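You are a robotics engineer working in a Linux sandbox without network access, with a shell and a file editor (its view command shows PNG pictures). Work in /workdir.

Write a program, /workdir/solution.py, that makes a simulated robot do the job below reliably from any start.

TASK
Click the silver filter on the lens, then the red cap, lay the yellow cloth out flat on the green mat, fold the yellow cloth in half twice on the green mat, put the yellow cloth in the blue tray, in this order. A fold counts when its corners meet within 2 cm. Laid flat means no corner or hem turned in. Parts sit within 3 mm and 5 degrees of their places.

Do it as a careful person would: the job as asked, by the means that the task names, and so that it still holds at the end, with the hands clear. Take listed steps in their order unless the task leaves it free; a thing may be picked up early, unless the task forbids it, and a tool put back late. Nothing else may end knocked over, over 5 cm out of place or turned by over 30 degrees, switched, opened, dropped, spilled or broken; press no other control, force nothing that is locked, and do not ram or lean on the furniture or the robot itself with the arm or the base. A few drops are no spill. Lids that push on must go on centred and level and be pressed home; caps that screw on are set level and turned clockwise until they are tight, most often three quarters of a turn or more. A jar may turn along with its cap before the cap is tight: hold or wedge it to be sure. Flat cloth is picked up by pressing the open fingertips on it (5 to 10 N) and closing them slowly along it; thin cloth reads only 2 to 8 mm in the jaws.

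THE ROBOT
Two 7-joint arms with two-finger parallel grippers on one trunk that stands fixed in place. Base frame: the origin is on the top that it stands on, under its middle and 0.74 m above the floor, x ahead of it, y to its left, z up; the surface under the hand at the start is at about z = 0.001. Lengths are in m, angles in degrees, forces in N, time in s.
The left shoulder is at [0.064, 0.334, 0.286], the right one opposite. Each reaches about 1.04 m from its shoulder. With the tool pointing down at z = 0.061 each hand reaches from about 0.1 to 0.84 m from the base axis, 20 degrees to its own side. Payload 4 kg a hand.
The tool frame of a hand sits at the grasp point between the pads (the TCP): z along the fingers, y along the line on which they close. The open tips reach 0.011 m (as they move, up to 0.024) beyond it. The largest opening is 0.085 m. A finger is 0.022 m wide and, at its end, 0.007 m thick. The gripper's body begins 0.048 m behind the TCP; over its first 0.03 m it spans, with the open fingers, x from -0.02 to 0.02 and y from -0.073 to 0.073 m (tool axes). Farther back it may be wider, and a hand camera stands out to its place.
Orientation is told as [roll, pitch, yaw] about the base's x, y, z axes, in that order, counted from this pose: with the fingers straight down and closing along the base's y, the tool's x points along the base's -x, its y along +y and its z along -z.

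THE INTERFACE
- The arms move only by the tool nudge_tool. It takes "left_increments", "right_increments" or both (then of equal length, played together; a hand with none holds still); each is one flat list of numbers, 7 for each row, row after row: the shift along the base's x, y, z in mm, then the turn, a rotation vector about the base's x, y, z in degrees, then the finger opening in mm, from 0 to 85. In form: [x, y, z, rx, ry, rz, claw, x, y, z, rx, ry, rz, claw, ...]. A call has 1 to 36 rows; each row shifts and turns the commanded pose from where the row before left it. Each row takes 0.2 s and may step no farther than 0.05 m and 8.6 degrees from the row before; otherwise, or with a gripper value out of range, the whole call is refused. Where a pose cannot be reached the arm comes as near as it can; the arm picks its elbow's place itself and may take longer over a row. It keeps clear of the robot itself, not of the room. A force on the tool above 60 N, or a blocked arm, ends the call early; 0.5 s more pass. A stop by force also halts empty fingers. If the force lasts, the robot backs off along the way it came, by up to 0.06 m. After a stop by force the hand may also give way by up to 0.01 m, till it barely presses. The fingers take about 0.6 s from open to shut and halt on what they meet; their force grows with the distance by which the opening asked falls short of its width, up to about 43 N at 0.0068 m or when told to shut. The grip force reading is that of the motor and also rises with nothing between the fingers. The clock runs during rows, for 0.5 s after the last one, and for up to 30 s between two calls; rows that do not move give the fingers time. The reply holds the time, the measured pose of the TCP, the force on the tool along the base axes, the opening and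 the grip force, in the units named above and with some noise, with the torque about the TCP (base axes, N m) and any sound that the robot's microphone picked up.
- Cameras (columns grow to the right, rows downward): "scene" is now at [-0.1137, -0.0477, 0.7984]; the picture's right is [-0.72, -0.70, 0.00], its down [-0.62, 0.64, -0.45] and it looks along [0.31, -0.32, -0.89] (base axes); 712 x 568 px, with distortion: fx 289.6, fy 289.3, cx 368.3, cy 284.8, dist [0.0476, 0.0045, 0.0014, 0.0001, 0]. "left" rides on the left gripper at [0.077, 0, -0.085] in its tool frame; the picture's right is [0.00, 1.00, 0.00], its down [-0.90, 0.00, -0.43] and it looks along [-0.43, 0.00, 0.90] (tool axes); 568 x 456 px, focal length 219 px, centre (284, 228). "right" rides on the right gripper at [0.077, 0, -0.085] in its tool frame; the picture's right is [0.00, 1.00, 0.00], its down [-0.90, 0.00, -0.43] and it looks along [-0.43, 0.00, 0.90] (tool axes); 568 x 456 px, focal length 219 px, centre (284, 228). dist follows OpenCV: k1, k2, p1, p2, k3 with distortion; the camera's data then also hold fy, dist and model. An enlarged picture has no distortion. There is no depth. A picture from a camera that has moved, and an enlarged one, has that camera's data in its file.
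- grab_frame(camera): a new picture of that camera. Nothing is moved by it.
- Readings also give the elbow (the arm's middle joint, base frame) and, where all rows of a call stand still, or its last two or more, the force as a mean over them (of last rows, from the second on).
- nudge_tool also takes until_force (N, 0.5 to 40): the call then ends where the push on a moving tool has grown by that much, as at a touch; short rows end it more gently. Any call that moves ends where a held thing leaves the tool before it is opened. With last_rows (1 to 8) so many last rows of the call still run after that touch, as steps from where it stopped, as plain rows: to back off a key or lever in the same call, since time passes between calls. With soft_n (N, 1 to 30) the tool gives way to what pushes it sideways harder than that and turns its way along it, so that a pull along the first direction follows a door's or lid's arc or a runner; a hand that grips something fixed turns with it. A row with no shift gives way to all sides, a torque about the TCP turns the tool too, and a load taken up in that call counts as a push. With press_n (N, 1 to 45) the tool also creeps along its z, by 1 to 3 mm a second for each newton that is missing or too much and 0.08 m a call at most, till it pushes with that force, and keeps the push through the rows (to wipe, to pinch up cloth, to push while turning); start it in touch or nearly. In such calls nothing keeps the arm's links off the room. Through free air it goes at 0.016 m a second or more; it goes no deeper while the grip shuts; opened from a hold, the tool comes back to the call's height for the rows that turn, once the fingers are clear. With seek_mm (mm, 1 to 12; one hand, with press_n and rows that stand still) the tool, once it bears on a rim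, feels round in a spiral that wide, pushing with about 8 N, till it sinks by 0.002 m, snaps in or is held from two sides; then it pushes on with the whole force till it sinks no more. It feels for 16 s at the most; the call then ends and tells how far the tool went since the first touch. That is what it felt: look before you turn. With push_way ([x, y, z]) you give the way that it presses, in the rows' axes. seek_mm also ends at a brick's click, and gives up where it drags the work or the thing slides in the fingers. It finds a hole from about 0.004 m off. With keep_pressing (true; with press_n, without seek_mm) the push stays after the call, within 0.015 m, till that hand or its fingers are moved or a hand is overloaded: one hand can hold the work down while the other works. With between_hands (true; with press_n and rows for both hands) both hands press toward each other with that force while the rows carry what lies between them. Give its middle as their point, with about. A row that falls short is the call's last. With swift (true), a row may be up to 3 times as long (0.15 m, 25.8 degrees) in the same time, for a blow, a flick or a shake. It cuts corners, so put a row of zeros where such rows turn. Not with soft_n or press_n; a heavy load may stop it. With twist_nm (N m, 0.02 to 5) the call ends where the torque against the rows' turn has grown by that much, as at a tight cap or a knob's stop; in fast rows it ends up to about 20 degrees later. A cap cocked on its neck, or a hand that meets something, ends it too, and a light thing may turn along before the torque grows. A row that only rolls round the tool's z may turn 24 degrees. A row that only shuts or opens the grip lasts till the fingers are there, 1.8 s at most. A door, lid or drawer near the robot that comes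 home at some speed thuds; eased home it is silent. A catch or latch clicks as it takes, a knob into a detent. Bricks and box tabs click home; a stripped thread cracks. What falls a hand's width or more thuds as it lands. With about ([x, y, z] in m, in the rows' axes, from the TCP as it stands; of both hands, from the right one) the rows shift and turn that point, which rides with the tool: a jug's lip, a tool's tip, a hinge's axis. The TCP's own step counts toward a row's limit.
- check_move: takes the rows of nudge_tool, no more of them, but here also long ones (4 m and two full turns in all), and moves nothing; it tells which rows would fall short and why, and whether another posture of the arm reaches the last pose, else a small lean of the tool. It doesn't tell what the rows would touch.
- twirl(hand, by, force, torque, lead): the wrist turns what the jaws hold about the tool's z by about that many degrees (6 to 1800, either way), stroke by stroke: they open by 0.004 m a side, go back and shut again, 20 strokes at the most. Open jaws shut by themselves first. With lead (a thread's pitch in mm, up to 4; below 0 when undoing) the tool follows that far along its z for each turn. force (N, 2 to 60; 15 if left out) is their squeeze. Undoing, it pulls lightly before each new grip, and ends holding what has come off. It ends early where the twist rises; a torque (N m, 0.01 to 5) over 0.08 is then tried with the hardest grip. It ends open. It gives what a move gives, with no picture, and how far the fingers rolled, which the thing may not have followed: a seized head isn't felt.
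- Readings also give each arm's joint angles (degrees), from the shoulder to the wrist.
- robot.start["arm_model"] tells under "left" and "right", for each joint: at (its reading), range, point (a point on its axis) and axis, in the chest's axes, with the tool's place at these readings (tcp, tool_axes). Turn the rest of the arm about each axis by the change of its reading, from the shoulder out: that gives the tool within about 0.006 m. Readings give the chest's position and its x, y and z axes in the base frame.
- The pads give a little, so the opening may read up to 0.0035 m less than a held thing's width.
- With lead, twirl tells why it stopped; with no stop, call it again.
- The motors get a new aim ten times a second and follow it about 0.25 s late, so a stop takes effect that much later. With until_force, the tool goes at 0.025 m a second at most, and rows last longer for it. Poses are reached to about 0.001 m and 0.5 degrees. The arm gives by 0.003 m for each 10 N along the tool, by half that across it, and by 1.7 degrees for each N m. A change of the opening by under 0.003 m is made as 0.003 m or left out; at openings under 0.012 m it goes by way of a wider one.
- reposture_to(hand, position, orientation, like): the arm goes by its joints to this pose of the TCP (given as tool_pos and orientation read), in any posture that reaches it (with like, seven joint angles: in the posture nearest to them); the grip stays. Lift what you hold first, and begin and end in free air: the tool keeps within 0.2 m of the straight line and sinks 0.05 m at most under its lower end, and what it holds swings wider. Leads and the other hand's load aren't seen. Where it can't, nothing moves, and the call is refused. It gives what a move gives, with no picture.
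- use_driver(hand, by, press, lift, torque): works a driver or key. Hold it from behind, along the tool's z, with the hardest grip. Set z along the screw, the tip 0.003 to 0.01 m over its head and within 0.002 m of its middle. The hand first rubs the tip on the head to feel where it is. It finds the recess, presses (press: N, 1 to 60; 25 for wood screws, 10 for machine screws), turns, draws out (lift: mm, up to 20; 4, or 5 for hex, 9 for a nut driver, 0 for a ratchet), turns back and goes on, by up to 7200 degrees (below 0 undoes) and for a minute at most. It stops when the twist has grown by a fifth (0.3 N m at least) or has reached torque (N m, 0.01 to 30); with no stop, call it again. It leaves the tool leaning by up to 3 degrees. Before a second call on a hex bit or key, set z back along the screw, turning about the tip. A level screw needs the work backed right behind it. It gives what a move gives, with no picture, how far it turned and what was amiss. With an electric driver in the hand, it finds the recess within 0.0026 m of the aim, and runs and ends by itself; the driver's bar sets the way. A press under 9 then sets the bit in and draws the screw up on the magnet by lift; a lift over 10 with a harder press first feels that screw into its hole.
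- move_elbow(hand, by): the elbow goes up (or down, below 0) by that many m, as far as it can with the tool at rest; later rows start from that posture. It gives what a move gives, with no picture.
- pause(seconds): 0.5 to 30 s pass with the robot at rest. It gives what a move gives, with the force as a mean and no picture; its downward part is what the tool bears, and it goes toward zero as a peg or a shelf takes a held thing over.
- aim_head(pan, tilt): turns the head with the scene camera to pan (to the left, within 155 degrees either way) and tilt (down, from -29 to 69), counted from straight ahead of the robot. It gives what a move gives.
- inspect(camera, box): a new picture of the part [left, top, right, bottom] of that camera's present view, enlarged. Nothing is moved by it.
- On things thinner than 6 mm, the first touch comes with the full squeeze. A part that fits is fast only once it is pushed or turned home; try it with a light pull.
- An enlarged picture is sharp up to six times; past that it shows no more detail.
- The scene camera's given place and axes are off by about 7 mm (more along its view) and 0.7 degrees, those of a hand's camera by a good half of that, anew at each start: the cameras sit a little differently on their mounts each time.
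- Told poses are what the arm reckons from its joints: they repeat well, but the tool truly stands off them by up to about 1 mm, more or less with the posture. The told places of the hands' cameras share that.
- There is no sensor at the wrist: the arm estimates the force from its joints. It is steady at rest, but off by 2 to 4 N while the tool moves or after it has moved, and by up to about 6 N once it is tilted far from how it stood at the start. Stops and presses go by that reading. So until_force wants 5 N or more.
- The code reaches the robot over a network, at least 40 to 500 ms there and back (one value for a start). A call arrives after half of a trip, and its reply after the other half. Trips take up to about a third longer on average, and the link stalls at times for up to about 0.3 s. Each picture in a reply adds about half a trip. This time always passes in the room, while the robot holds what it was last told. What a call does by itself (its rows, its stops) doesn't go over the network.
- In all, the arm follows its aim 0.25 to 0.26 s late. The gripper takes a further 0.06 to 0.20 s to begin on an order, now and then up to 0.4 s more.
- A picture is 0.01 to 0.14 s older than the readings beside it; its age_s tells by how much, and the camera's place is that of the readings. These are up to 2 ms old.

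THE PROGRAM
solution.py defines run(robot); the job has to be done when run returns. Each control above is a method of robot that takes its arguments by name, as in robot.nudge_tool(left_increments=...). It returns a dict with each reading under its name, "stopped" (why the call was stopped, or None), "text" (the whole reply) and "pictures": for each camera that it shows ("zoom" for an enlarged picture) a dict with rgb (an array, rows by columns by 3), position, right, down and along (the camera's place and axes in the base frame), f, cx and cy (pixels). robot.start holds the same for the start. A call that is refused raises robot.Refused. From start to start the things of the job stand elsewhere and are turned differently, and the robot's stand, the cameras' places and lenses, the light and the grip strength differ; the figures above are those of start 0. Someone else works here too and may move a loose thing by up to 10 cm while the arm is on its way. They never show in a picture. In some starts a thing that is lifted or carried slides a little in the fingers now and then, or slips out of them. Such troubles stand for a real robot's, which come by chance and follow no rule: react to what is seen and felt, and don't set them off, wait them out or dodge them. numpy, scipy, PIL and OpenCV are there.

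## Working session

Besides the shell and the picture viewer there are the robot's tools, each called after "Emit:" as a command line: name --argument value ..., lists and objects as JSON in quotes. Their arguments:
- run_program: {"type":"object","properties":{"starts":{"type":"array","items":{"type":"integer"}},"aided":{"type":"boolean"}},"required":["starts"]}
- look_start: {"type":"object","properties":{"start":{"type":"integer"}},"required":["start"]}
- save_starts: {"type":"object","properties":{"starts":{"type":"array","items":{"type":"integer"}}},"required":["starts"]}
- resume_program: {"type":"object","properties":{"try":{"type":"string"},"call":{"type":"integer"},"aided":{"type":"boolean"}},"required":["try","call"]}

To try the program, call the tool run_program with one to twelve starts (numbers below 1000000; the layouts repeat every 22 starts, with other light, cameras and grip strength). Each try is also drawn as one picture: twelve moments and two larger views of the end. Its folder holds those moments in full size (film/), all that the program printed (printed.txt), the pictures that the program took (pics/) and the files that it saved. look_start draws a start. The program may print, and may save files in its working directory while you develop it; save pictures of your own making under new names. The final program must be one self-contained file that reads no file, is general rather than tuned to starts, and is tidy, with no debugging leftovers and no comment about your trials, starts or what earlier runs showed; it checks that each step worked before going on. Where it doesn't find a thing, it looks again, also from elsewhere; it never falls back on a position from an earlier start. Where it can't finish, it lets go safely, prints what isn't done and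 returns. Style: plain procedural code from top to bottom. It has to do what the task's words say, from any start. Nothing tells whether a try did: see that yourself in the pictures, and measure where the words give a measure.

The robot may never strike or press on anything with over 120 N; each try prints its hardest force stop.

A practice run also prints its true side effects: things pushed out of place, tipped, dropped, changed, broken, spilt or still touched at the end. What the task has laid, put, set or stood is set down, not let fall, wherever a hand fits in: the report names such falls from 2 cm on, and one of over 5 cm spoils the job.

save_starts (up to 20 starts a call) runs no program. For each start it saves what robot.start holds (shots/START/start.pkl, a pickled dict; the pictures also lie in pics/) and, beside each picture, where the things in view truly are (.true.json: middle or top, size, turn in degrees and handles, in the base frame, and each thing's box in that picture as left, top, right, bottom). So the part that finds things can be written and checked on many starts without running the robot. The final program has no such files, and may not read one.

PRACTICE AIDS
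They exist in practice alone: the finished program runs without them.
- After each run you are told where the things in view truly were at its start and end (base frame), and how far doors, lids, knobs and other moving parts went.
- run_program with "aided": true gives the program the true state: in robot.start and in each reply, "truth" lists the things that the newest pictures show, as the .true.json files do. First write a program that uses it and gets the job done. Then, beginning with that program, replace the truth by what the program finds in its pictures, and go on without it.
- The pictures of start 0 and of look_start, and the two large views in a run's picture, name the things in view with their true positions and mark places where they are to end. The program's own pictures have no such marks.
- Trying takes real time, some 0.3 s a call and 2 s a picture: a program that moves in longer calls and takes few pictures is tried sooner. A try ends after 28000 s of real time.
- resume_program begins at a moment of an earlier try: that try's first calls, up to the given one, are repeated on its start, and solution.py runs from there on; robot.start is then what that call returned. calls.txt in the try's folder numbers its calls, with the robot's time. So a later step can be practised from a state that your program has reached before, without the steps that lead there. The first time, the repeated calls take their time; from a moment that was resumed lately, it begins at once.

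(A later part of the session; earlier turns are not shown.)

View /workdir/my/m.png

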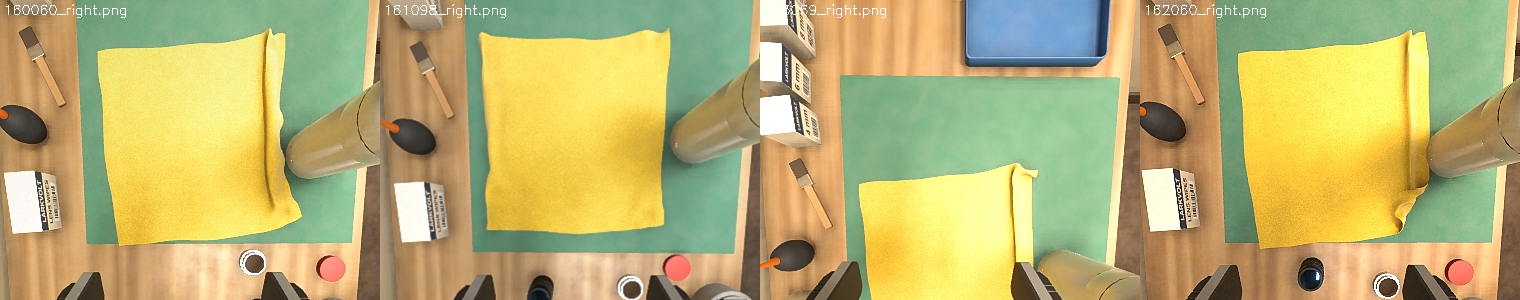

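```bash
cd /workdir; wc -l src/*; cat dev/mk.sh; cat src/a_motion.py src/b_camera.py
```

```text
  185 src/a_motion.py
  182 src/b_camera.py
  329 src/c_parts.py
  181 src/d_cloth_vision.py
  407 src/e_cloth.py
   67 src/f_main.py
 1351 total
#!/bin/bash
# mk.sh [experiment [run whose state is embedded]] : builds solution.py
cd /workdir
if [ -z "$1" ]; then cat src/*.py > solution.py; else cat src/*.py dev/dbg.py dev/$1.py > solution.py; fi
if [ -n "$2" ]; then python3 -c "
import zlib,base64,glob
print('STATE =', base64.b64encode(zlib.compress(open(glob.glob('runs/$2/**/state.pkl', recursive=True)[0],'rb').read())))" >> solution.py; fi
if [ -n "$3" ]; then echo "$3" >> solution.py; fi
python3 -m py_compile solution.py
"""Click the filter and the cap on the lens, lay the cloth flat, fold it twice and put it in the tray.

A hand's pose is [x, y, z, yaw, lean x, lean y]: the place of the shut fingertips, the turn about the
vertical (0: closing along y) and the way that the fingers lean from straight down, in degrees.
"""
from itertools import permutations, product

import cv2
import numpy as np
from scipy.optimize import least_squares
from scipy.spatial import cKDTree
from scipy.spatial.transform import Rotation

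HANDS = ('right', 'left')
FOOT = {'right': np.array([0.06, -0.33]), 'left': np.array([0.06, 0.33])}
SHOULDER_Z, UPPER_ARM, FOREARM, WRIST_TO_TIP, TCP_TO_TIP = 0.286, 0.421, 0.314, 0.334, 0.024
DOWN = np.diag([-1.0, 1.0, -1.0])
UP = np.array([0.0, 0.0, 1.0])

robot = None
readings = {}
opening = {}


class Trouble(Exception):
    """A step went wrong."""


# ---------------------------------------------------------------- geometry

def unit(degrees):
    return np.array([np.cos(np.radians(degrees)), np.sin(np.radians(degrees))])


def heading(v):
    return float(np.degrees(np.arctan2(v[1], v[0])))


def length(v):
    return float(np.linalg.norm(v))


def direction(v):
    return np.asarray(v, float) / max(length(v), 1e-9)


def wrapped(degrees):
    return (degrees + 180) % 360 - 180


def other(hand):
    return HANDS[1 - HANDS.index(hand)]


def tool_axes(pose):
    lean, spin = (cv2.Rodrigues(np.radians(turn))[0] for turn in ([pose[5], -pose[4], 0.0], [0.0, 0.0, pose[3]]))
    return lean @ spin @ DOWN


def shifted(pose, xy=(0, 0), z=0.0):
    return pose + [xy[0], xy[1], z, 0, 0, 0]


def at_height(pose, z):
    return shifted(pose, z=z - pose[2])


def tip_shortfall(width):
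    """How much higher the fingertips stand at this opening (mm) than when shut, in m."""
    return 0.057 * (0.9947 - np.sqrt(1 - ((width / 2 - 5.86) / 57) ** 2))


# ---------------------------------------------------------------- the arms

def arm_points(hand, pose):
    """Shoulder, elbow and wrist for this pose with the elbow up, and by how much it overtaxes the joints."""
    fingers = tool_axes(pose)[:, 2]
    shoulder = np.array([*FOOT[hand], SHOULDER_Z])
    wrist = pose[:3] - WRIST_TO_TIP * fingers
    span = length(wrist - shoulder)
    along = (wrist - shoulder) / span
    reach = np.clip((UPPER_ARM ** 2 - FOREARM ** 2 + span ** 2) / (2 * span), 0, UPPER_ARM)
    elbow = shoulder + reach * along + np.sqrt(UPPER_ARM ** 2 - reach ** 2) * direction(UP - along[2] * along)
    bend = np.degrees(np.arccos(np.clip(direction(wrist - elbow) @ fingers, -1, 1)))
    spin = pose[3] - heading(along)
    excess = np.maximum([(0.254 - span) / 0.004, (span - 0.718) / 0.002, (bend - 108) / 2,
                         (0.17 - length((wrist - shoulder)[:2])) / 0.005, (abs(spin - 180) - 170) / 1.5], 0)
    return shoulder, elbow, wrist, excess


def azimuth(hand, pose):
    return heading(pose[:2] - WRIST_TO_TIP * tool_axes(pose)[:2, 2] - FOOT[hand])


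def wound(hand, pose):
    """The same pose with its yaw counted within the travel of the last joint."""
    pose = np.array(pose, float)
    pose[3] -= 360 * np.floor((pose[3] - azimuth(hand, pose)) / 360)
    return pose


def where(hand):
    axes = Rotation.from_euler('xyz', readings[hand + '_orientation'], degrees=True).as_matrix() @ DOWN
    fingers = axes[:, 2]
    lean = direction(fingers[:2]) * np.degrees(np.arccos(np.clip(-fingers[2], -1, 1)))
    pose = np.array([*(np.array(readings[hand + '_tool_pos']) + TCP_TO_TIP * fingers), 0, *lean])
    spin = tool_axes(pose).T @ axes
    last_joint = readings[hand + '_joint angles'][6] * (1 if hand == 'right' else -1)
    about = azimuth(hand, pose) + 180 + last_joint
    pose[3] = about + wrapped(heading([spin[1, 1], spin[0, 1]]) - about)
    return pose


def note(reply):
    readings.update(reply)
    return reply


def rows_through(ways, step, turn=8.0):
    """Rows that take the hands in step through their lists of poses; a seventh number sets the opening."""
    last = {hand: where(hand) for hand in ways}
    grip = dict(opening)
    rows = {hand: [] for hand in ways}
    for goals in zip(*ways.values()):
        count = 1
        for hand, goal in zip(ways, goals):
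            change = goal[:6] - last[hand]
            swing = np.hypot(change[3], 1.2 * length(change[4:]))
            count = max(count, np.ceil(length(change[:3]) / step), np.ceil(swing / turn))
        for hand, goal in zip(ways, goals):
            grip[hand] = goal[6] if len(goal) > 6 else grip[hand]
            poses = np.linspace(last[hand], goal[:6], int(count) + 1)
            for a, b in zip(poses, poses[1:]):
                before, after = tool_axes(a), tool_axes(b)
                shift = b[:3] - a[:3] - TCP_TO_TIP * (after - before)[:, 2]
                spin = Rotation.from_matrix(after @ before.T).as_rotvec(degrees=True)
                rows[hand].append([*(1000 * shift), *spin, grip[hand]])
            last[hand] = goal[:6]
    return rows


def keep_elbow_up(hand):
    if length(readings[hand + '_elbow'] - arm_points(hand, where(hand))[1]) > 0.08:
        note(robot.move_elbow(hand=hand, by=0.3))


def play(rows, **options):
    """Runs the rows; tells whether they all ran. In free moves the elbows, which tend to drift, are set right on the way."""
    count = len(next(iter(rows.values())))
    for part in np.array_split(np.arange(count), np.ceil(count / (36 if options else 14))):
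        reply = note(robot.nudge_tool(**{hand + '_increments': np.array(rows[hand], float)[part].ravel().tolist() for hand in rows},
                                      **options))
        opening.update({hand: rows[hand][part[-1]][6] for hand in rows})
        if reply['stopped'] or 'out of reach' in reply['text']:
            return False
        for hand in rows if count > 8 and not options else ():
            keep_elbow_up(hand)
    return True


def move(ways, step=0.04, **options):
    return play(rows_through(ways, step), **options)


def gripping(pose, width):
    return np.append(pose[:6], width)


def elbow_up_joints(hand, pose):
    shoulder, elbow, wrist, _ = arm_points(hand, pose)
    turn = azimuth(hand, pose)
    upper, fore, fingers = (np.degrees(np.arctan2(v[:2] @ unit(turn), v[2])) % 360
                            for v in (elbow - shoulder, wrist - elbow, tool_axes(pose)[:, 2]))
    sign = 1 if hand == 'right' else -1
    spin = np.clip(pose[3] - turn - 180, -172, 172)
    return [float(v) for v in (sign * turn, wrapped(upper), 0, wrapped(fore - upper), 0, fingers - fore, sign * spin)]


def swing(hand, pose):
    """Through free air to the pose, with the elbow up."""
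    axes = tool_axes(pose)
    note(robot.reposture_to(hand=hand, position=[float(v) for v in pose[:3] - TCP_TO_TIP * axes[:, 2]],
                            orientation=[float(v) for v in Rotation.from_matrix(axes @ DOWN).as_euler('xyz', True)],
                            like=elbow_up_joints(hand, pose)))
    keep_elbow_up(hand)


# ---------------------------------------------------------------- cameras

MAT_Z = 0.002
mounts = {name: np.zeros(6) for name in ('scene',) + HANDS}


def picture(name, aim=None, zoom=1.0):
    """A new picture of a camera, enlarged round the point `aim` if one is given."""
    if aim is None:
        return dict(robot.grab_frame(camera=name)['pictures'][name], name=name)
    pose = where(name)
    axes = tool_axes(pose)
    x, y, z = axes.T @ (np.asarray(aim) - pose[:3]) + [-0.077, 0, 0.085 + TCP_TO_TIP]
    size = np.array([568, 456])
    middle = size / 2 + 219 * np.array([y, -0.9 * x - 0.43 * z]) / max(0.9 * z - 0.43 * x, 0.01)
    corner = np.clip(middle - size / zoom / 2, 0, size - size / zoom)
    box = [int(v) for v in (*corner, *(corner + size / zoom))]
    return dict(robot.inspect(camera=name, box=box)['pictures']['zoom'], name=name)


def camera_pose(pic, mount=None):
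    """Place and axes of the camera, corrected for how it really sits on its mount."""
    mount = mounts[pic['name']] if mount is None else mount
    axes = np.column_stack([pic['right'], pic['down'], pic['along']])
    return pic['position'] + axes @ mount[:3], axes @ Rotation.from_rotvec(mount[3:]).as_matrix()


def radial_stretch(pic, flat):
    k1, k2 = pic.get('dist', (0, 0))[:2]
    r2 = np.sum(flat ** 2, axis=-1, keepdims=True)
    return 1 + k1 * r2 + k2 * r2 ** 2


def to_pixels(pic, points):
    place, axes = camera_pose(pic)
    seen = (np.asarray(points) - place) @ axes
    flat = np.clip(seen[..., :2] / np.maximum(seen[..., 2:], 1e-3), -3, 3)
    return flat * radial_stretch(pic, flat) * pic['f'] + [pic['cx'], pic['cy']] - 0.5


def to_plane(pic, pixels, z, mount=None):
    """Where the rays of these pixels meet the level plane at height z."""
    bent = (np.asarray(pixels) + 0.5 - [pic['cx'], pic['cy']]) / pic['f']
    flat = bent
    for _ in range(5 if 'dist' in pic else 0):
        flat = bent / radial_stretch(pic, flat)
    place, axes = camera_pose(pic, mount)
    rays = flat @ axes[:, :2].T + axes[:, 2]
    return place[:2] + rays[..., :2] * (z - place[2]) / np.minimum(rays[..., 2:], -1e-3)


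def sample(pic, points, image=None):
    """Colours (or another image's values) at a grid of points; black where the picture ends."""
    pixels = to_pixels(pic, points).astype(np.float32)
    return cv2.remap(pic['rgb'] if image is None else image, pixels[..., 0], pixels[..., 1], cv2.INTER_LINEAR)


def in_view(pic, points):
    """Whether the points lie in the picture, clear of the camera's own open gripper."""
    pixels = to_pixels(pic, points)
    inside = np.all((pixels > 1) & (pixels < np.array(pic['rgb'].shape[1::-1]) - 2), axis=-1)
    sideways, downward = np.moveaxis((pixels - [pic['cx'], pic['cy']]) / pic['f'], -1, 0)
    return inside & ((pic['name'] == 'scene') | (downward < np.where(np.abs(sideways) < 0.34, 0.66, 0.15)))


def grid(middle, half, cell, z):
    """Points of a level square; a cell's [column, row] counts along [x, y]."""
    steps = np.arange(-round(half / cell), round(half / cell) + 1) * cell
    x, y = np.meshgrid(middle[0] + steps, middle[1] + steps)
    return np.dstack([x, y, np.full_like(x, z)])


def channels(rgb):
    return [channel.astype(np.float32) + 1 for channel in np.moveaxis(rgb, -1, 0)]


def is_green(rgb):
    r, g, b = channels(rgb)
    return (g > 1.12 * r) & (g > 1.04 * b) & (g > 35)


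def is_yellow(rgb):
    r, g, b = channels(rgb)
    glaring = (g > 215) & (r > 0.88 * g) & (g - b > 0.8 * (r - b)) & (b < 0.82 * g)
    return glaring | (2 * g - r - b > 0.2 * g) & (r > 0.93 * g) & (b < 0.66 * g) & (g > 25)


def is_blue(rgb):
    r, g, b = channels(rgb)
    return (b > 1.45 * r) & (b > 1.15 * g) & (b > 35)


def is_red(rgb):
    r, g, b = channels(rgb)
    return (r > 1.6 * g) & (g < 1.28 * b) & (r > 90)


def is_wood(rgb):
    r, g, b = channels(rgb)
    return (r > 1.1 * g) & (r < 1.6 * g) & (g > 1.12 * b) & (2 * g - r - b < 0.18 * g) & (r > 70)


def is_bare(rgb):
    return is_wood(rgb) | is_green(rgb) | is_yellow(rgb)


def cleaned(mask, size):
    return cv2.morphologyEx(mask.astype(np.uint8), cv2.MORPH_OPEN, np.ones((size, size), np.uint8))


def largest_part(mask):
    count, labels, stats, _ = cv2.connectedComponentsWithStats(mask)
    return (labels == 1 + np.argmax(stats[1:, cv2.CC_STAT_AREA])).astype(np.uint8) if count > 1 else mask


# ---------------------------------------------------------------- mat, tray and the cameras' mounts

def rectangle_around(points):
    """The smallest rectangle round the points: [x, y, turn within 45 degrees, length along x, along y]."""
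    (x, y), (a, b), turn = cv2.minAreaRect(np.float32(points))
    quarters = round(turn / 90)
    return np.array([x, y, turn - 90 * quarters, *((b, a) if quarters % 2 else (a, b))])


def outside(rectangle, points):
    """How far the points lie outside the rectangle; negative inside."""
    offset = np.asarray(points) - rectangle[:2]
    along = np.abs(offset @ unit(rectangle[2])) - rectangle[3] / 2
    across = np.abs(offset @ unit(rectangle[2] + 90)) - rectangle[4] / 2
    return np.maximum(along, across)


def rough_mat(pics):
    points = grid((0.25, 0), 1.0, 0.004, MAT_Z)
    views = [sample(pic, points) for pic in pics]
    green = cleaned(np.any([is_green(view) for view in views], axis=0), 7)
    yellow = cleaned(np.any([is_yellow(view) for view in views], axis=0), 7)
    green &= largest_part(cv2.dilate(green | yellow, np.ones((9, 9), np.uint8)))
    return rectangle_around(points[green > 0][:, :2]) if green.sum() > 4000 else None


def mat_edge_pixels(pic):
    """Pixels, to a fraction, at which the green of the mat meets the wood."""
    rgb = cv2.GaussianBlur(pic['rgb'], (0, 0), 0.8)
    r, g, b = channels(rgb)
    greenness = g - r
    green, wood = cleaned(is_green(rgb), 3) > 0, cleaned(is_wood(rgb), 3) > 0
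    found = []
    for step in ((0, 1), (0, -1), (1, 0), (-1, 0)):
        def ahead(image, count):
            return np.roll(image, (-count * step[0], -count * step[1]), axis=(0, 1))
        level = (ahead(greenness, -3) + ahead(greenness, 4)) / 2
        here, there = greenness - level, ahead(greenness, 1) - level
        edge = ahead(green, -3) & ahead(wood, 4) & (here >= 0) & (there < 0)
        rows, columns = np.nonzero(edge[5:-5, 5:-5])
        part = (here / np.maximum(here - there, 1e-3))[rows + 5, columns + 5]
        found.append(np.column_stack([columns + 5 + step[1] * part, rows + 5 + step[0] * part]))
    return np.vstack(found)[::3]


def calibrate(pics, mat):
    """Finds the mounts, and the mat, for which all pictures agree on the mat's edges."""
    edges = [mat_edge_pixels(pic) for pic in pics]
    spread = np.concatenate([[0.007] * 3 + [0.012] * 3] + [[0.004] * 3 + [0.007] * 3] * 2)

    def misses(values, pic, pixels):
        mount = values[5:].reshape(3, 6)[list(mounts).index(pic['name'])]
        return outside(values[:5], to_plane(pic, pixels, MAT_Z, mount))

    values = np.concatenate([mat, *mounts.values()])
    for gate in (0.04, 0.012, 0.003):
        kept = [(pic, edge[np.abs(misses(values, pic, edge)) < gate]) for pic, edge in zip(pics, edges)]

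        def errors(values):
            edge_errors = [misses(values, pic, edge) * (0.3 if 'dist' in pic else 1) for pic, edge in kept]
            return np.concatenate(edge_errors + [0.001 * values[5:] / spread])
        scale = np.concatenate([[0.005, 0.005, 1, 0.005, 0.005], spread])
        values = least_squares(errors, values, loss='soft_l1', f_scale=gate / 4, x_scale=scale, max_nfev=15).x
    mounts.update(zip(mounts, values[5:].reshape(3, 6)))
    return values[:5]
```

```bash
cd /workdir; cat src/c_parts.py
```

```text
# ---------------------------------------------------------------- finding the lens, the filter and the cap

SIZE = {'lens': (0.023, 0.066), 'filter': (0.025, 0.022), 'cap': (0.025, 0.014)}      # radius, height
RIMS = {      # radius, depth under the top, and the arc that shows well, counted from the side away from the camera
    'lens': [(0.0212, 0, -90, 90)],
    'filter': [(0.0185, 0, -180, 180), (0.0213, 0, -70, 70)],
    'cap': [(0.025, 0, -104, 104), (0.025, 0.014, 112, 248)]}


def likeness(name, pic, places, top):
    """From 0 to 1: how well this picture shows the part at each of the places, with its top at this height."""
    radius, height = SIZE[name]
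    around = np.array([unit(angle) for angle in range(0, 360, 30)])
    far = (places - pic['position'][:2]) @ around.T > 0

    def ring(size, z):
        points = np.dstack([places[:, None] + size * around, np.broadcast_to(z, far.shape)])
        return sample(pic, points)
    outline = np.where(far, top, 0.0)
    outer, inner = ring(radius + 0.009, outline), ring(radius - 0.008, np.where(far, top, top - height))
    light = np.median(outer.sum(axis=2), axis=1)[:, None]
    if name == 'cap':
        score = is_red(inner).mean(axis=1) * (1 - is_red(outer).mean(axis=1))
    elif name == 'lens':
        glass = ring(0.011, top).astype(float)
        tint = np.minimum(0.5 + (glass[..., 2] > 1.1 * glass[..., 0]).mean(axis=1), 1)
        score = (inner.sum(axis=2) < 0.5 * light).mean(axis=1) * tint * is_bare(outer).mean(axis=1)
    else:
        glass, rim = ring(0.011, top).astype(float), ring(radius - 0.003, top).astype(float)
        silver = (rim[..., 2] > 0.62 * rim[..., 0]) & (rim.sum(axis=2) > 0.85 * light) & ~is_green(rim)
        score = (glass.sum(axis=2) < 0.7 * light).mean(axis=1) * silver.mean(axis=1) * is_bare(outer).mean(axis=1)
    return score * in_view(pic, np.column_stack([places, np.full(len(places), top)]))


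def find_part(name, pics, near=(0.2, -0.1), within=0.6, top=None):
    """The place where the pictures show the part, or None."""
    top = SIZE[name][1] if top is None else top
    points = grid(near, within, 0.0025, top)
    blobs = 0
    for pic in pics:
        view = sample(pic, points)
        odd = np.float32(is_red(view) if name == 'cap' else ~is_bare(view) | (view.sum(axis=2) < 260))
        blobs += (cv2.blur(odd, (11, 11)) > 0.6) & (cv2.blur(odd, (41, 41)) < 0.65) & in_view(pic, points)
    places = points[blobs >= min(2, len(pics))][:32000, :2]
    if len(places) == 0:
        return None
    score = np.sort([likeness(name, pic, places, top) for pic in pics], axis=0)[-3:].mean(axis=0)
    best = (score > 0.9 * score.max()) & (np.linalg.norm(places - places[np.argmax(score)], axis=1) < 0.015)
    return places[best].mean(axis=0) if score.max() > 0.55 else None


def rim_centre(name, pic, near):
    """The exact middle of a part's top, near this point, or None; the rim's size tells how far away it is."""
    cell, half = 0.00025, 0.04
    view = cv2.GaussianBlur(np.sqrt(sample(pic, grid(near, half, cell, near[2])).astype(np.float32)), (0, 0), 1.6)
    slopes = np.gradient(view, axis=(1, 0))
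    camera = camera_pose(pic)[0]
    away = near - camera
    rim = np.array([[*unit(heading(away) + angle), radius, depth]
                    for radius, depth, first, last in RIMS[name] for angle in np.arange(first + 2, last, 4)])
    outward = rim[:, :2]
    marks = (away[:2] + rim[:, 2:3] * outward) * away[2] / (away[2] - rim[:, 3:]) - away[:2]

    best = np.array([0.0, 0.0, 1.0])      # shift along x and y, and scale
    for steps, step in (((16, 16, 4), (6e-4, 6e-4, 0.02)), ((4, 4, 5), (2e-4, 2e-4, 0.005)), ((3, 3, 4), (6e-5, 6e-5, 0.0012))):
        tries = best + np.mgrid[[slice(-n, n + 1) for n in steps]].reshape(3, -1).T * step
        cells = np.float32((tries[:, None, :2] + tries[:, None, 2:] * marks + half) / cell)
        across = sum(cv2.remap(slope, cells, None, cv2.INTER_CUBIC) * part[:, None] for slope, part in zip(slopes, outward.T))
        edges = np.linalg.norm(across, axis=2)
        pick = np.argmax(np.sqrt(edges).mean(axis=1))
        best = tries[pick]
    if np.mean(edges[pick] > 0.15) < 0.75:
        return None
    return camera + (near + [best[0], best[1], 0] - camera) / best[2]


# ---------------------------------------------------------------- keeping clear

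HAND_BALLS = np.array([      # x, y, z from the fingertips in the tool's axes, and radius
    [0, 0.04, -0.018, 0.012], [0, -0.04, -0.018, 0.012], [0, 0.046, -0.048, 0.014], [0, -0.046, -0.048, 0.014],
    [0, 0.052, -0.09, 0.02], [0, -0.052, -0.09, 0.02], [0, 0, -0.105, 0.036], [0, 0, -0.15, 0.042],
    [0, 0, -0.2, 0.046], [0, 0, -0.26, 0.046], [0, 0, -0.33, 0.048],
    [0.078, 0, -0.125, 0.028], [0.045, 0, -0.2, 0.045], [-0.034, 0, -0.128, 0.028]])


def column(bottom, top, radius):
    around = radius * np.array([[*unit(angle), 0] for angle in range(0, 360, 15)])
    return np.vstack([middle + around for middle in np.linspace(bottom, top, int(length(np.subtract(top, bottom)) / 0.01) + 1)])


def robot_surfaces():
    """Points on the camera mast and on the arms' feet."""
    plate = np.mgrid[-0.11:0.075:20j, -0.026:0.026:6j, 0.087:0.107:3j].reshape(3, -1).T
    feet = [column([*foot, 0], [*foot, 0.33], 0.048) for foot in FOOT.values()]
    return np.vstack([column([0, 0, 0], [0, 0, 0.045], 0.052), column([0, 0, 0.05], [0, 0, 0.08], 0.04), plate,
                      column([0, 0, 0.11], [-0.1, 0, 0.75], 0.022), *feet])


def clutter(pics):
    """Points that may be filled by things on the bench: no picture sees the bare bench through them."""
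    ground = grid((0.25, 0), 1.0, 0.01, 0)
    filled, found = ground[..., 0] > 0.02, []
    for z in np.arange(0.015, 0.14, 0.02):
        points = ground + z * UP
        filled &= ~np.any([is_bare(sample(pic, points)) & in_view(pic, points) for pic in pics], axis=0)
        found.append(points[filled])
    return np.vstack(found)


def strains(poses, obstacles):
    """For the hands' poses: numbers that grow as joints near their limits, and arms near obstacles or each other."""
    balls, found = [], []
    for hand, pose in poses.items():
        shoulder, elbow, wrist, excess = arm_points(hand, pose)
        outer = np.vstack([np.column_stack([pose[:3] + HAND_BALLS[:, :3] @ tool_axes(pose).T, HAND_BALLS[:, 3]]),
                           np.linspace([*wrist, 0.046], [*elbow, 0.05], 6)])
        gaps = obstacles.query(outer[:, :3], distance_upper_bound=0.1)[0] - outer[:, 3]
        found += [excess, np.maximum(1 - gaps / 0.03, 0) ** 1.5]
        balls.append(np.vstack([outer, np.linspace([*elbow, 0.05], [*shoulder, 0.05], 7)[1:]]))
    if len(balls) == 2:
        a, b = balls
        gaps = np.linalg.norm(a[:, None, :3] - b[:, :3], axis=2) - a[:, 3:] - b[:, 3]
        found.append(np.maximum(1 - gaps.min(axis=1) / 0.045, 0) ** 1.5)
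    return np.concatenate(found)


def crowding(hand, poses, obstacles):
    return sum(np.sum(strains({hand: pose}, obstacles) ** 2) for pose in poses)


def eased(wanted, before, obstacles):
    """The wanted poses, leant and turned no more than the joints and the room ask, and close to the poses before."""
    def with_change(change):
        return {hand: wanted[hand] + [0, 0, 0, *part] for hand, part in zip(wanted, change.reshape(-1, 3))}

    start = np.concatenate([[0, *(before[hand] - wanted[hand])[4:]] for hand in wanted])

    def errors(step):
        return np.concatenate([(start + step) / 25, step / 40, strains(with_change(start + step), obstacles)])
    return with_change(start + least_squares(errors, 0 * start, x_scale=10, xtol=1e-3, ftol=1e-3, max_nfev=30).x)


# ---------------------------------------------------------------- looking round

bench = {}      # the last look round: its pictures, the mat and the clutter; later also the lens
PARKED = {'right': np.array([0.36, -0.45, 0.3, 180, 0, 0]), 'left': np.array([0.33, 0.28, 0.33, 90, 0, 0])}


def set_opening(hand, width):
    move({hand: [gripping(where(hand), width)]})


def rise(hand, z=0.18):
    """Straight up, if the hand is lower than z."""
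    pose = where(hand)
    if pose[2] < z - 0.005:
        move({hand: [at_height(pose, z)]})


def park(hand):
    rise(hand)
    if length(where(hand)[:3] - PARKED[hand][:3]) > 0.02:
        swing(hand, PARKED[hand])


def overhead(hand, place, yaw, z=0.3):
    """A picture of the open hand's camera, looking almost straight down on this place."""
    rise(hand)
    if opening[hand] < 85:
        set_opening(hand, 85)
    swing(hand, wound(hand, [*place, z, yaw, *(-20 * unit(yaw))]))
    return picture(hand)


def survey():
    """Looks over the whole bench with all three cameras."""
    park('left')
    pics = [overhead('right', (0.3, y), yaw) for y, yaw in ((-0.1, 90), (-0.42, 90), (-0.42, 270), (-0.12, 270))]
    park('right')
    pics.append(picture('scene'))
    pics += [overhead('left', (0.3, y), yaw, 0.27) for y, yaw in ((-0.18, 90), (-0.18, 180), (-0.03, 250))]
    park('left')
    mat = rough_mat(pics)
    if mat is None:
        raise Trouble('the green mat is not in view')
    bench.update(mat=calibrate(pics, mat), clutter=clutter(pics), pics=pics)


# ---------------------------------------------------------------- clicking the parts on

STACK_TOP = {'lens': 0.066, 'filter': 0.078, 'cap': 0.082}      # height of the lens with the parts on it
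BELOW = {'filter': 'lens', 'cap': 'filter'}
JAWS = 68


def backed_off(pose, back, aside=0.0):
    """The pose drawn back along the fingers and, by `aside`, away from the camera's side."""
    axes = tool_axes(pose)
    return pose - [*(back * axes[:, 2] + aside * axes[:, 0]), 0, 0, 0]


def placed(pose, place):
    return np.array([*place[:2], *pose[2:]])


def plan_carry(part, lens, shunned):
    """The hand, and its poses at the part and on the lens, that keep best clear; both lean alike, so the part stays level.

    `part` and `lens` are the fingertips' places; `shunned` lists yaws at which the hand did not get down to the part."""
    cap = find_part('cap', bench['pics'])
    points = np.vstack([bench['clutter'], column([*lens[:2], 0], lens + 0.01 * UP, 0.025)]
                       + ([] if cap is None else [column([*cap, 0], [*cap, SIZE['cap'][1]], 0.025)]))

    def obstacles(place):
        return cKDTree(np.vstack([robot_surfaces(), points[np.linalg.norm(points[:, :2] - place[:2], axis=1) > 0.04]]))

    def options(hand, place, lean, aside, tree):
        tip = place + 0.011 * abs(np.sin(np.radians(lean))) * UP
        poses = [wound(hand, [*tip, yaw, *(lean * unit(yaw))]) for yaw in range(0, 360, 15)]
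        costs = [crowding(hand, [pose, backed_off(pose, 0.08, aside), at_height(pose, 0.18)], tree) for pose in poses]
        return [(cost, pose) for cost, pose in zip(costs, poses) if cost < 4]

    at_part, at_lens = obstacles(part), obstacles(lens)
    plans = []
    for hand in HANDS:
        for lean in range(-20, 21, 4):
            puts = options(hand, lens, lean, 0.03, at_lens)
            for pick_cost, pick in options(hand, part, lean, 0.0, at_part):
                pick_cost += 3 * sum(abs(unit(pick[3]) @ unit(yaw)) > 0.85 for yaw in shunned)
                for put_cost, put in puts:
                    twist = abs(put[3] - azimuth(hand, put) - pick[3] + azimuth(hand, pick))
                    cost = pick_cost + put_cost + (lean / 20) ** 2 + (twist / 150) ** 2 + 0.15 * (hand == 'left')
                    plans.append((cost, hand, pick, put))
    plans = sorted(plans, key=lambda plan: plan[0])[:60]
    on_the_way = [cost + crowding(hand, np.linspace(at_height(pick, 0.14), at_height(put, 0.14), 6)[1:-1], at_lens)
                  for cost, hand, pick, put in plans]
    if min(on_the_way, default=np.inf) > 8:
        raise Trouble('the part is out of reach')
    return plans[np.argmin(on_the_way)][1:]


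def press_down(hand, force, rows):
    """Presses straight down for a while; tells whether something snapped in."""
    play({hand: [[0, 0, 0, 0, 0, 0, opening[hand]]] * rows}, press_n=force, push_way=[0, 0, -1])
    return 'snap' in readings['text']


def look_at(name, hand, near):
    return rim_centre(name, picture(hand, near, 3), np.array(near))


def holds_part(hand):
    return 0.042 < readings[hand + '_gripper_width'] < 0.056


def lower_gently(hand, pose):
    move({hand: [shifted(pose, z=0.03)]})
    move({hand: [pose]}, step=0.005, until_force=10)


def locate_parts(name):
    """The middles of the tops of this part and of the one that it goes on, from the last look round."""
    below, pics = BELOW[name], bench['pics']
    lens = bench['lens'] if 'lens' in bench else find_part(below, pics, top=STACK_TOP[below])
    part = find_part(name, pics)
    if part is not None and lens is not None:
        return np.append(part, SIZE[name][1] + MAT_Z * (outside(bench['mat'], part) < 0)), np.append(lens, STACK_TOP[below])
    part = find_part(name, pics, top=STACK_TOP[name] + 0.003)
    if part is None:
        raise Trouble(f'the {name} or the lens is not in view')
    return np.append(part, STACK_TOP[name] + 0.003), np.append(part, STACK_TOP[below])


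def click_on(name, shunned, half_hidden):
    height = SIZE[name][1] - 0.001
    part, lens = locate_parts(name)
    bench.pop('lens', None)
    hand, pick, put = plan_carry(part - height * UP, np.append(lens[:2], STACK_TOP[name] - height), shunned)
    park(other(hand))
    rise(hand)
    swing(hand, at_height(pick, 0.18))

    move({hand: [gripping(backed_off(pick, 0.08), JAWS)]})
    seen = look_at(name, hand, part)
    if seen is None and not half_hidden:
        raise Trouble(f'the {name} is no longer where it was')
    part = part if seen is None else seen
    pick = placed(pick, part)
    lower_gently(hand, pick)
    set_opening(hand, 0)
    grip_to_top = part[2] - where(hand)[2]
    if not holds_part(hand):
        if where(hand)[2] > pick[2] + 0.006:
            shunned.append(pick[3])
        set_opening(hand, JAWS)
        raise Trouble(f'the fingers missed the {name}')

    over = backed_off(put, 0.08, 0.03)
    move({hand: [at_height(pick, 0.14), at_height(over, 0.14), over]}, step=0.025)
    held = look_at(name, hand, where(hand)[:3] + grip_to_top * UP) if holds_part(hand) else None
    lens = look_at(BELOW[name], hand, lens)
    if held is None or lens is None:
        if holds_part(hand):
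            move({hand: [at_height(over, 0.14), at_height(pick, 0.14)]}, step=0.025)
            lower_gently(hand, shifted(pick, z=-0.001))
        set_opening(hand, JAWS)
        raise Trouble(f'the {name} has slipped or the lens has moved')
    put = shifted(where(hand), (lens - held)[:2], lens[2] - held[2] + SIZE[name][1])
    move({hand: [shifted(put, z=0.025), shifted(put, z=0.004)]}, step=0.015)
    snapped = press_down(hand, 24, 10)
    set_opening(hand, JAWS)

    put = placed(at_height(put, STACK_TOP[name]), lens)
    for presses in range(5):
        move({hand: [backed_off(put, 0.07)]})
        top = look_at(name, hand, put[:3])
        if top is None or length((top - lens)[:2]) > 0.0035:
            raise Trouble(f'the {name} is not centred on the lens')
        if snapped:
            bench['lens'] = top[:2]
            return
        if presses == 4:
            raise Trouble(f'the {name} has not clicked home')
        low_corner = 0.008 * np.clip(put[4:] @ unit(put[3]) / 3, -1, 1) * unit(put[3])
        move({hand: [gripping(shifted(placed(put, top), low_corner, z), 36) for z in (0.04, 0.012)]})
        snapped = press_down(hand, 32, 12) or abs(where(hand)[2] - STACK_TOP[name]) < 0.003
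        move({hand: [gripping(shifted(put, z=0.02), 36), gripping(shifted(put, z=0.03), JAWS)]})
```

```bash
cd /workdir; cat src/d_cloth_vision.py src/f_main.py
```

```text
# ---------------------------------------------------------------- seeing the cloth and the tray

SIDE = 0.35
CELL = 0.001
TRAY_FLOOR_Z, TRAY_RIM_Z = 0.004, 0.028


def top_view(pics, middle, half, z):
    """A map of the level z, each cell from the picture that looks down on it most steeply."""
    points = grid(middle, half, CELL, z)
    slants = [np.where(in_view(pic, points), np.linalg.norm(points[..., :2] - pic['position'][:2], axis=2), np.inf)
              for pic in pics]
    views = np.array([sample(pic, points) for pic in pics])
    view = np.take_along_axis(views, np.argmin(slants, axis=0)[None, ..., None], axis=0)[0]
    return points, view * np.isfinite(np.min(slants, axis=0))[..., None]


def cloth_outline(pics, middle, z=0.004):
    """Points along the edge of the cloth, a millimetre apart and anticlockwise, or None."""
    points, view = top_view(pics, middle, 0.55, z)
    on_wood = np.minimum(*(outside(bench[name], points[..., :2]) for name in ('mat', 'tray'))) > 0
    glare = on_wood & (view[..., 2] > 0.62 * view[..., 1])
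    mask = cv2.morphologyEx(cleaned(is_yellow(view) & ~glare, 3), cv2.MORPH_CLOSE, np.ones((5, 5), np.uint8))
    contours = cv2.findContours(mask, cv2.RETR_EXTERNAL, cv2.CHAIN_APPROX_NONE)[0]
    contour = max(contours, key=cv2.contourArea, default=None)
    if contour is None or cv2.contourArea(contour) * CELL ** 2 < 0.004:
        return None
    edge = points[contour[::-1, 0, 1], contour[::-1, 0, 0], :2]
    run = np.concatenate([[0], np.cumsum(np.linalg.norm(np.diff(edge, axis=0), axis=1))])
    return np.column_stack([np.interp(np.arange(0, run[-1], 0.001), run, values) for values in edge.T])


def area_of(outline):
    """As a share of the whole cloth."""
    return cv2.contourArea(np.float32(outline)) / SIDE ** 2


def bends(outline, reach):
    """At each point of the outline: the heading into the cloth and the angle, between points `reach` mm to each side."""
    ahead, behind = (np.degrees(np.arctan2(*(np.roll(outline, shift, axis=0) - outline).T[::-1])) for shift in (-reach, reach))
    angles = (behind - ahead) % 360
    return ahead + angles / 2, angles


def is_smooth(corner, way):
    """Whether the last look at the cloth shows no fold or wrinkle just inside this corner; `way` is its heading."""
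    a, b = np.mgrid[0.012:0.066:CELL, 0.012:0.066:CELL][..., None]
    points = np.dstack([corner + a * unit(way - 45) + b * unit(way + 45), np.full_like(a, 0.004)])
    pic = min(bench['views'], key=lambda pic: length(pic['position'][:2] - corner) - in_view(pic, points).all())
    shade = np.log(cv2.GaussianBlur(sum(channels(sample(pic, points))[:2]), (0, 0), 2))
    return np.percentile(np.hypot(*np.gradient(shade)), 93) < 0.01


def tips_of(outline):
    """The outline's pointed places, each with the way into the cloth, its angle and whether it is a clean corner.

    A square tip may also be a fold's end, unless it is smooth or lies at the far side of a cloth that is well open."""
    (ways, angles), (wide_ways, wide_angles) = bends(outline, 30), bends(outline, 75)
    sharpest = np.min([np.roll(angles, shift) for shift in range(-20, 21)], axis=0)
    square = (np.abs(angles - 92) < 22) & (np.abs(wide_angles - 92) < 20) & (np.abs(wrapped(ways - wide_ways)) < 12)
    far = (area_of(outline) > 0.7) & (outline[:, 0] > outline[:, 0].mean() + 0.06)
    return [(outline[i], unit(wide_ways[i] if square[i] else ways[i]), angles[i],
             square[i] and (far[i] or is_smooth(outline[i], wide_ways[i])))
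            for i in np.nonzero((angles == sharpest) & (angles < 140))[0]]


def corner_of(outline, outward):
    return outline[np.argmax(outline @ outward)]


def quadrangle(outline):
    """The four corners of a cloth that lies square: near right, far right, far left, near left."""
    turn = rectangle_around(outline)[2]
    return np.array([corner_of(outline, unit(turn + angle)) for angle in (225, 315, 45, 135)])


def look_down(x, y):
    """A picture of the bench round this place, taken from the side of the robot's middle."""
    side = 1 if y < 0.15 else -1
    y += 0.12 * side
    hand = 'left' if y > 0 else 'right'
    park(other(hand))
    return overhead(hand, (x, y), 180 - 90 * side)


def see_cloth():
    lane = bench['lane']
    bench['scene'] = picture('scene')
    pics = bench['views'] = [look_down(0.3, lane + y) for y in (0.05, -0.18)]
    outline = cloth_outline(pics, (0.3, lane))
    if outline is None or outline[:, 1].max() > lane + 0.22:
        pics.append(look_down(0.3, lane + 0.26))
    if outline is None or outline[:, 1].min() < lane - 0.3:
        pics.append(look_down(0.3, lane - 0.4))
    outline = cloth_outline(pics, (0.3, lane)) if len(pics) > 2 else outline
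    if outline is None:
        raise Trouble('the cloth is not in view')
    return outline


def cloth_has_moved():
    """Whether, since the last look at the cloth, it has both left some of the mat and covered some."""
    before, now = bench['scene']['rgb'], picture('scene')['rgb']
    return min(cleaned(is_yellow(a) & is_green(b) & ~is_yellow(b), 3).sum() for a, b in ((before, now), (now, before))) > 45


def see_corner(pic, near, outward):
    """The cloth's corner that points this way, as the picture shows it near this place, and its flaw."""
    outline = cloth_outline([pic], near)
    nearby = np.zeros(0) if outline is None else np.linalg.norm(outline - near, axis=1) < 0.09
    if not nearby.any():
        raise Trouble('the cloth is not where it should be')
    corner = corner_of(outline[nearby], outward)
    return corner, flaw_of(outline, corner, outward)


def flaw_of(outline, corner, outward):
    """The way from a corner to a second tip close by, as of a lower layer that peeps out; very long if the corner is turned in."""
    tips = outline[(bends(outline, 6)[1] < 125) & (np.linalg.norm(outline - corner, axis=1) < 0.05)] - corner
    return max(tips, key=length, default=np.zeros(2)) if is_whole(outline, corner, heading(outward) - 45) else direction(outward)


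def is_whole(outline, corner, turn):
    """Whether this corner is pointed, with nothing missing along its two hems; `turn` is the heading of either."""
    gaps = np.linalg.norm(outline - corner, axis=1)
    nearby = outline[gaps < 0.05] - corner
    missing = sum(min((nearby @ unit(turn + angle + side)).max() for side in (0, 180)) for angle in (0, 90))
    return missing < (0.024 if bends(outline, 14)[1][gaps < 0.012].min() < 127 else 0.016)


def lies_flat(outline, slack):
    """Whether the whole cloth shows, on the mat; `slack` is the share by which waves may shorten it."""
    corners = quadrangle(outline)
    sides = np.linalg.norm(corners - np.roll(corners, 1, axis=0), axis=1)
    return (area_of(outline) > 1 - slack and sides.min() > SIDE - 0.026 and outside(bench['mat'], outline).max() < 0.006
            and all(is_whole(outline, corner, rectangle_around(outline)[2]) for corner in corners))


def lies_folded_once(outline, slack):
    """Whether the outline is that of a strip of two layers, even to within the slack."""
    corners, turn = quadrangle(outline), rectangle_around(outline)[2]
    sides = np.linalg.norm(corners - np.roll(corners, -1, axis=0), axis=1)
    flaws = [length(flaw_of(outline, corner, unit(turn + angle))) for corner, angle in zip(corners[1:3], (-45, 45))]
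    return 0.48 < area_of(outline) < 0.57 and np.abs(sides - [0.177, 0.348, 0.177, 0.36]).max() < slack and max(flaws) < slack + 0.005


def lies_folded_twice(outline):
    return 0.22 < area_of(outline) < 0.31 and rectangle_around(outline)[3:].max() < 0.225


def tray_in(pics, near, within):
    """The rectangle of the tray's rim, or None."""
    points = grid(near, within, 0.002, TRAY_RIM_Z)
    blue = largest_part(cleaned(np.any([is_blue(sample(pic, points)) for pic in pics], axis=0), 3))
    tray = rectangle_around(points[blue > 0][:, :2]) if blue.sum() > 1500 else None
    return tray if tray is not None and 0.2 < tray[3:].min() and tray[3:].max() < 0.32 else None


def find_tray():
    """Where the tray stands, roughly; it is sought beside the mat too."""
    mat = bench['mat']
    tray = tray_in(bench['pics'], mat[:2], 0.75)
    for side in (-1, 1):
        if tray is None:
            tray = tray_in([look_down(0.28, mat[1] + side * 0.4)], mat[:2], 0.75)
    if tray is None:
        raise Trouble('the blue tray is not in view')
    return tray


def see_tray():
    """The tray, from right above it."""
    for _ in range(3):
        near = bench['tray'][:2]
        tray = tray_in([look_down(max(near[0], 0.24), near[1])], near, 0.3)
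        bench['tray'] = find_tray() if tray is None else tray
        if tray is not None and length(tray[:2] - near) < 0.04:
            return tray
    raise Trouble('the blue tray is not in view')


# ---------------------------------------------------------------- the job

def fit_part(name):
    shunned = []
    for tries_left in reversed(range(7)):
        try:
            return click_on(name, shunned, half_hidden=tries_left < 5)
        except (Trouble, robot.Refused):
            if not tries_left:
                raise
            for hand in HANDS:
                rise(hand)
            survey()


def put_cloth_away(left_to_do):
    """Looks at the cloth and does what comes next, till it lies folded in the tray."""
    bench['tray'] = find_tray()
    choose_workplace()
    folds, laid_out = 0, False       # what the cloth should have had done to it by now
    spent, tangled = [], 0
    for round_ in range(24):
        try:
            outline = see_cloth()
            if folds == 2 and lies_folded_twice(outline):
                left_to_do[:] = STEPS[4:]
                into_tray(outline)
                if lies_in_tray():
                    return
            elif folds and lies_folded_once(outline, 0.012 + 0.0005 * round_):
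                folds = 2
                fold_again(outline)
            elif lies_flat(outline, 0.035 + 0.002 * round_):
                left_to_do[:], folds, laid_out = STEPS[3:], 1, False
                fold_once(outline)
            else:
                left_to_do[:], folds = STEPS[2:], 0
                tangled = tangled + 1 if area_of(outline) < 0.4 else 0
                laid_out = untwist(outline) if tangled % 4 == 2 else open_further(outline, spent, laid_out, round_ % 3 == 0)
        except (Trouble, robot.Refused):
            laid_out = False
            put_cloth_down()
    raise Trouble('too many tries with the cloth')


STEPS = ['click the filter on the lens', 'click the cap on', 'lay the cloth flat', 'fold the cloth twice',
         'put the cloth in the tray']


def run(the_robot):
    global robot
    robot = the_robot
    note(robot.start)
    opening.update(dict.fromkeys(HANDS, 85))
    left_to_do = list(STEPS)
    try:
        survey()
        for name in ('filter', 'cap'):
            fit_part(name)
            left_to_do.pop(0)
        put_cloth_away(left_to_do)
    except (Trouble, robot.Refused) as trouble:
        print(f'Stopped, as {trouble}. Not done: {"; ".join(left_to_do)}.')
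    for hand in HANDS:
        rise(hand)
```

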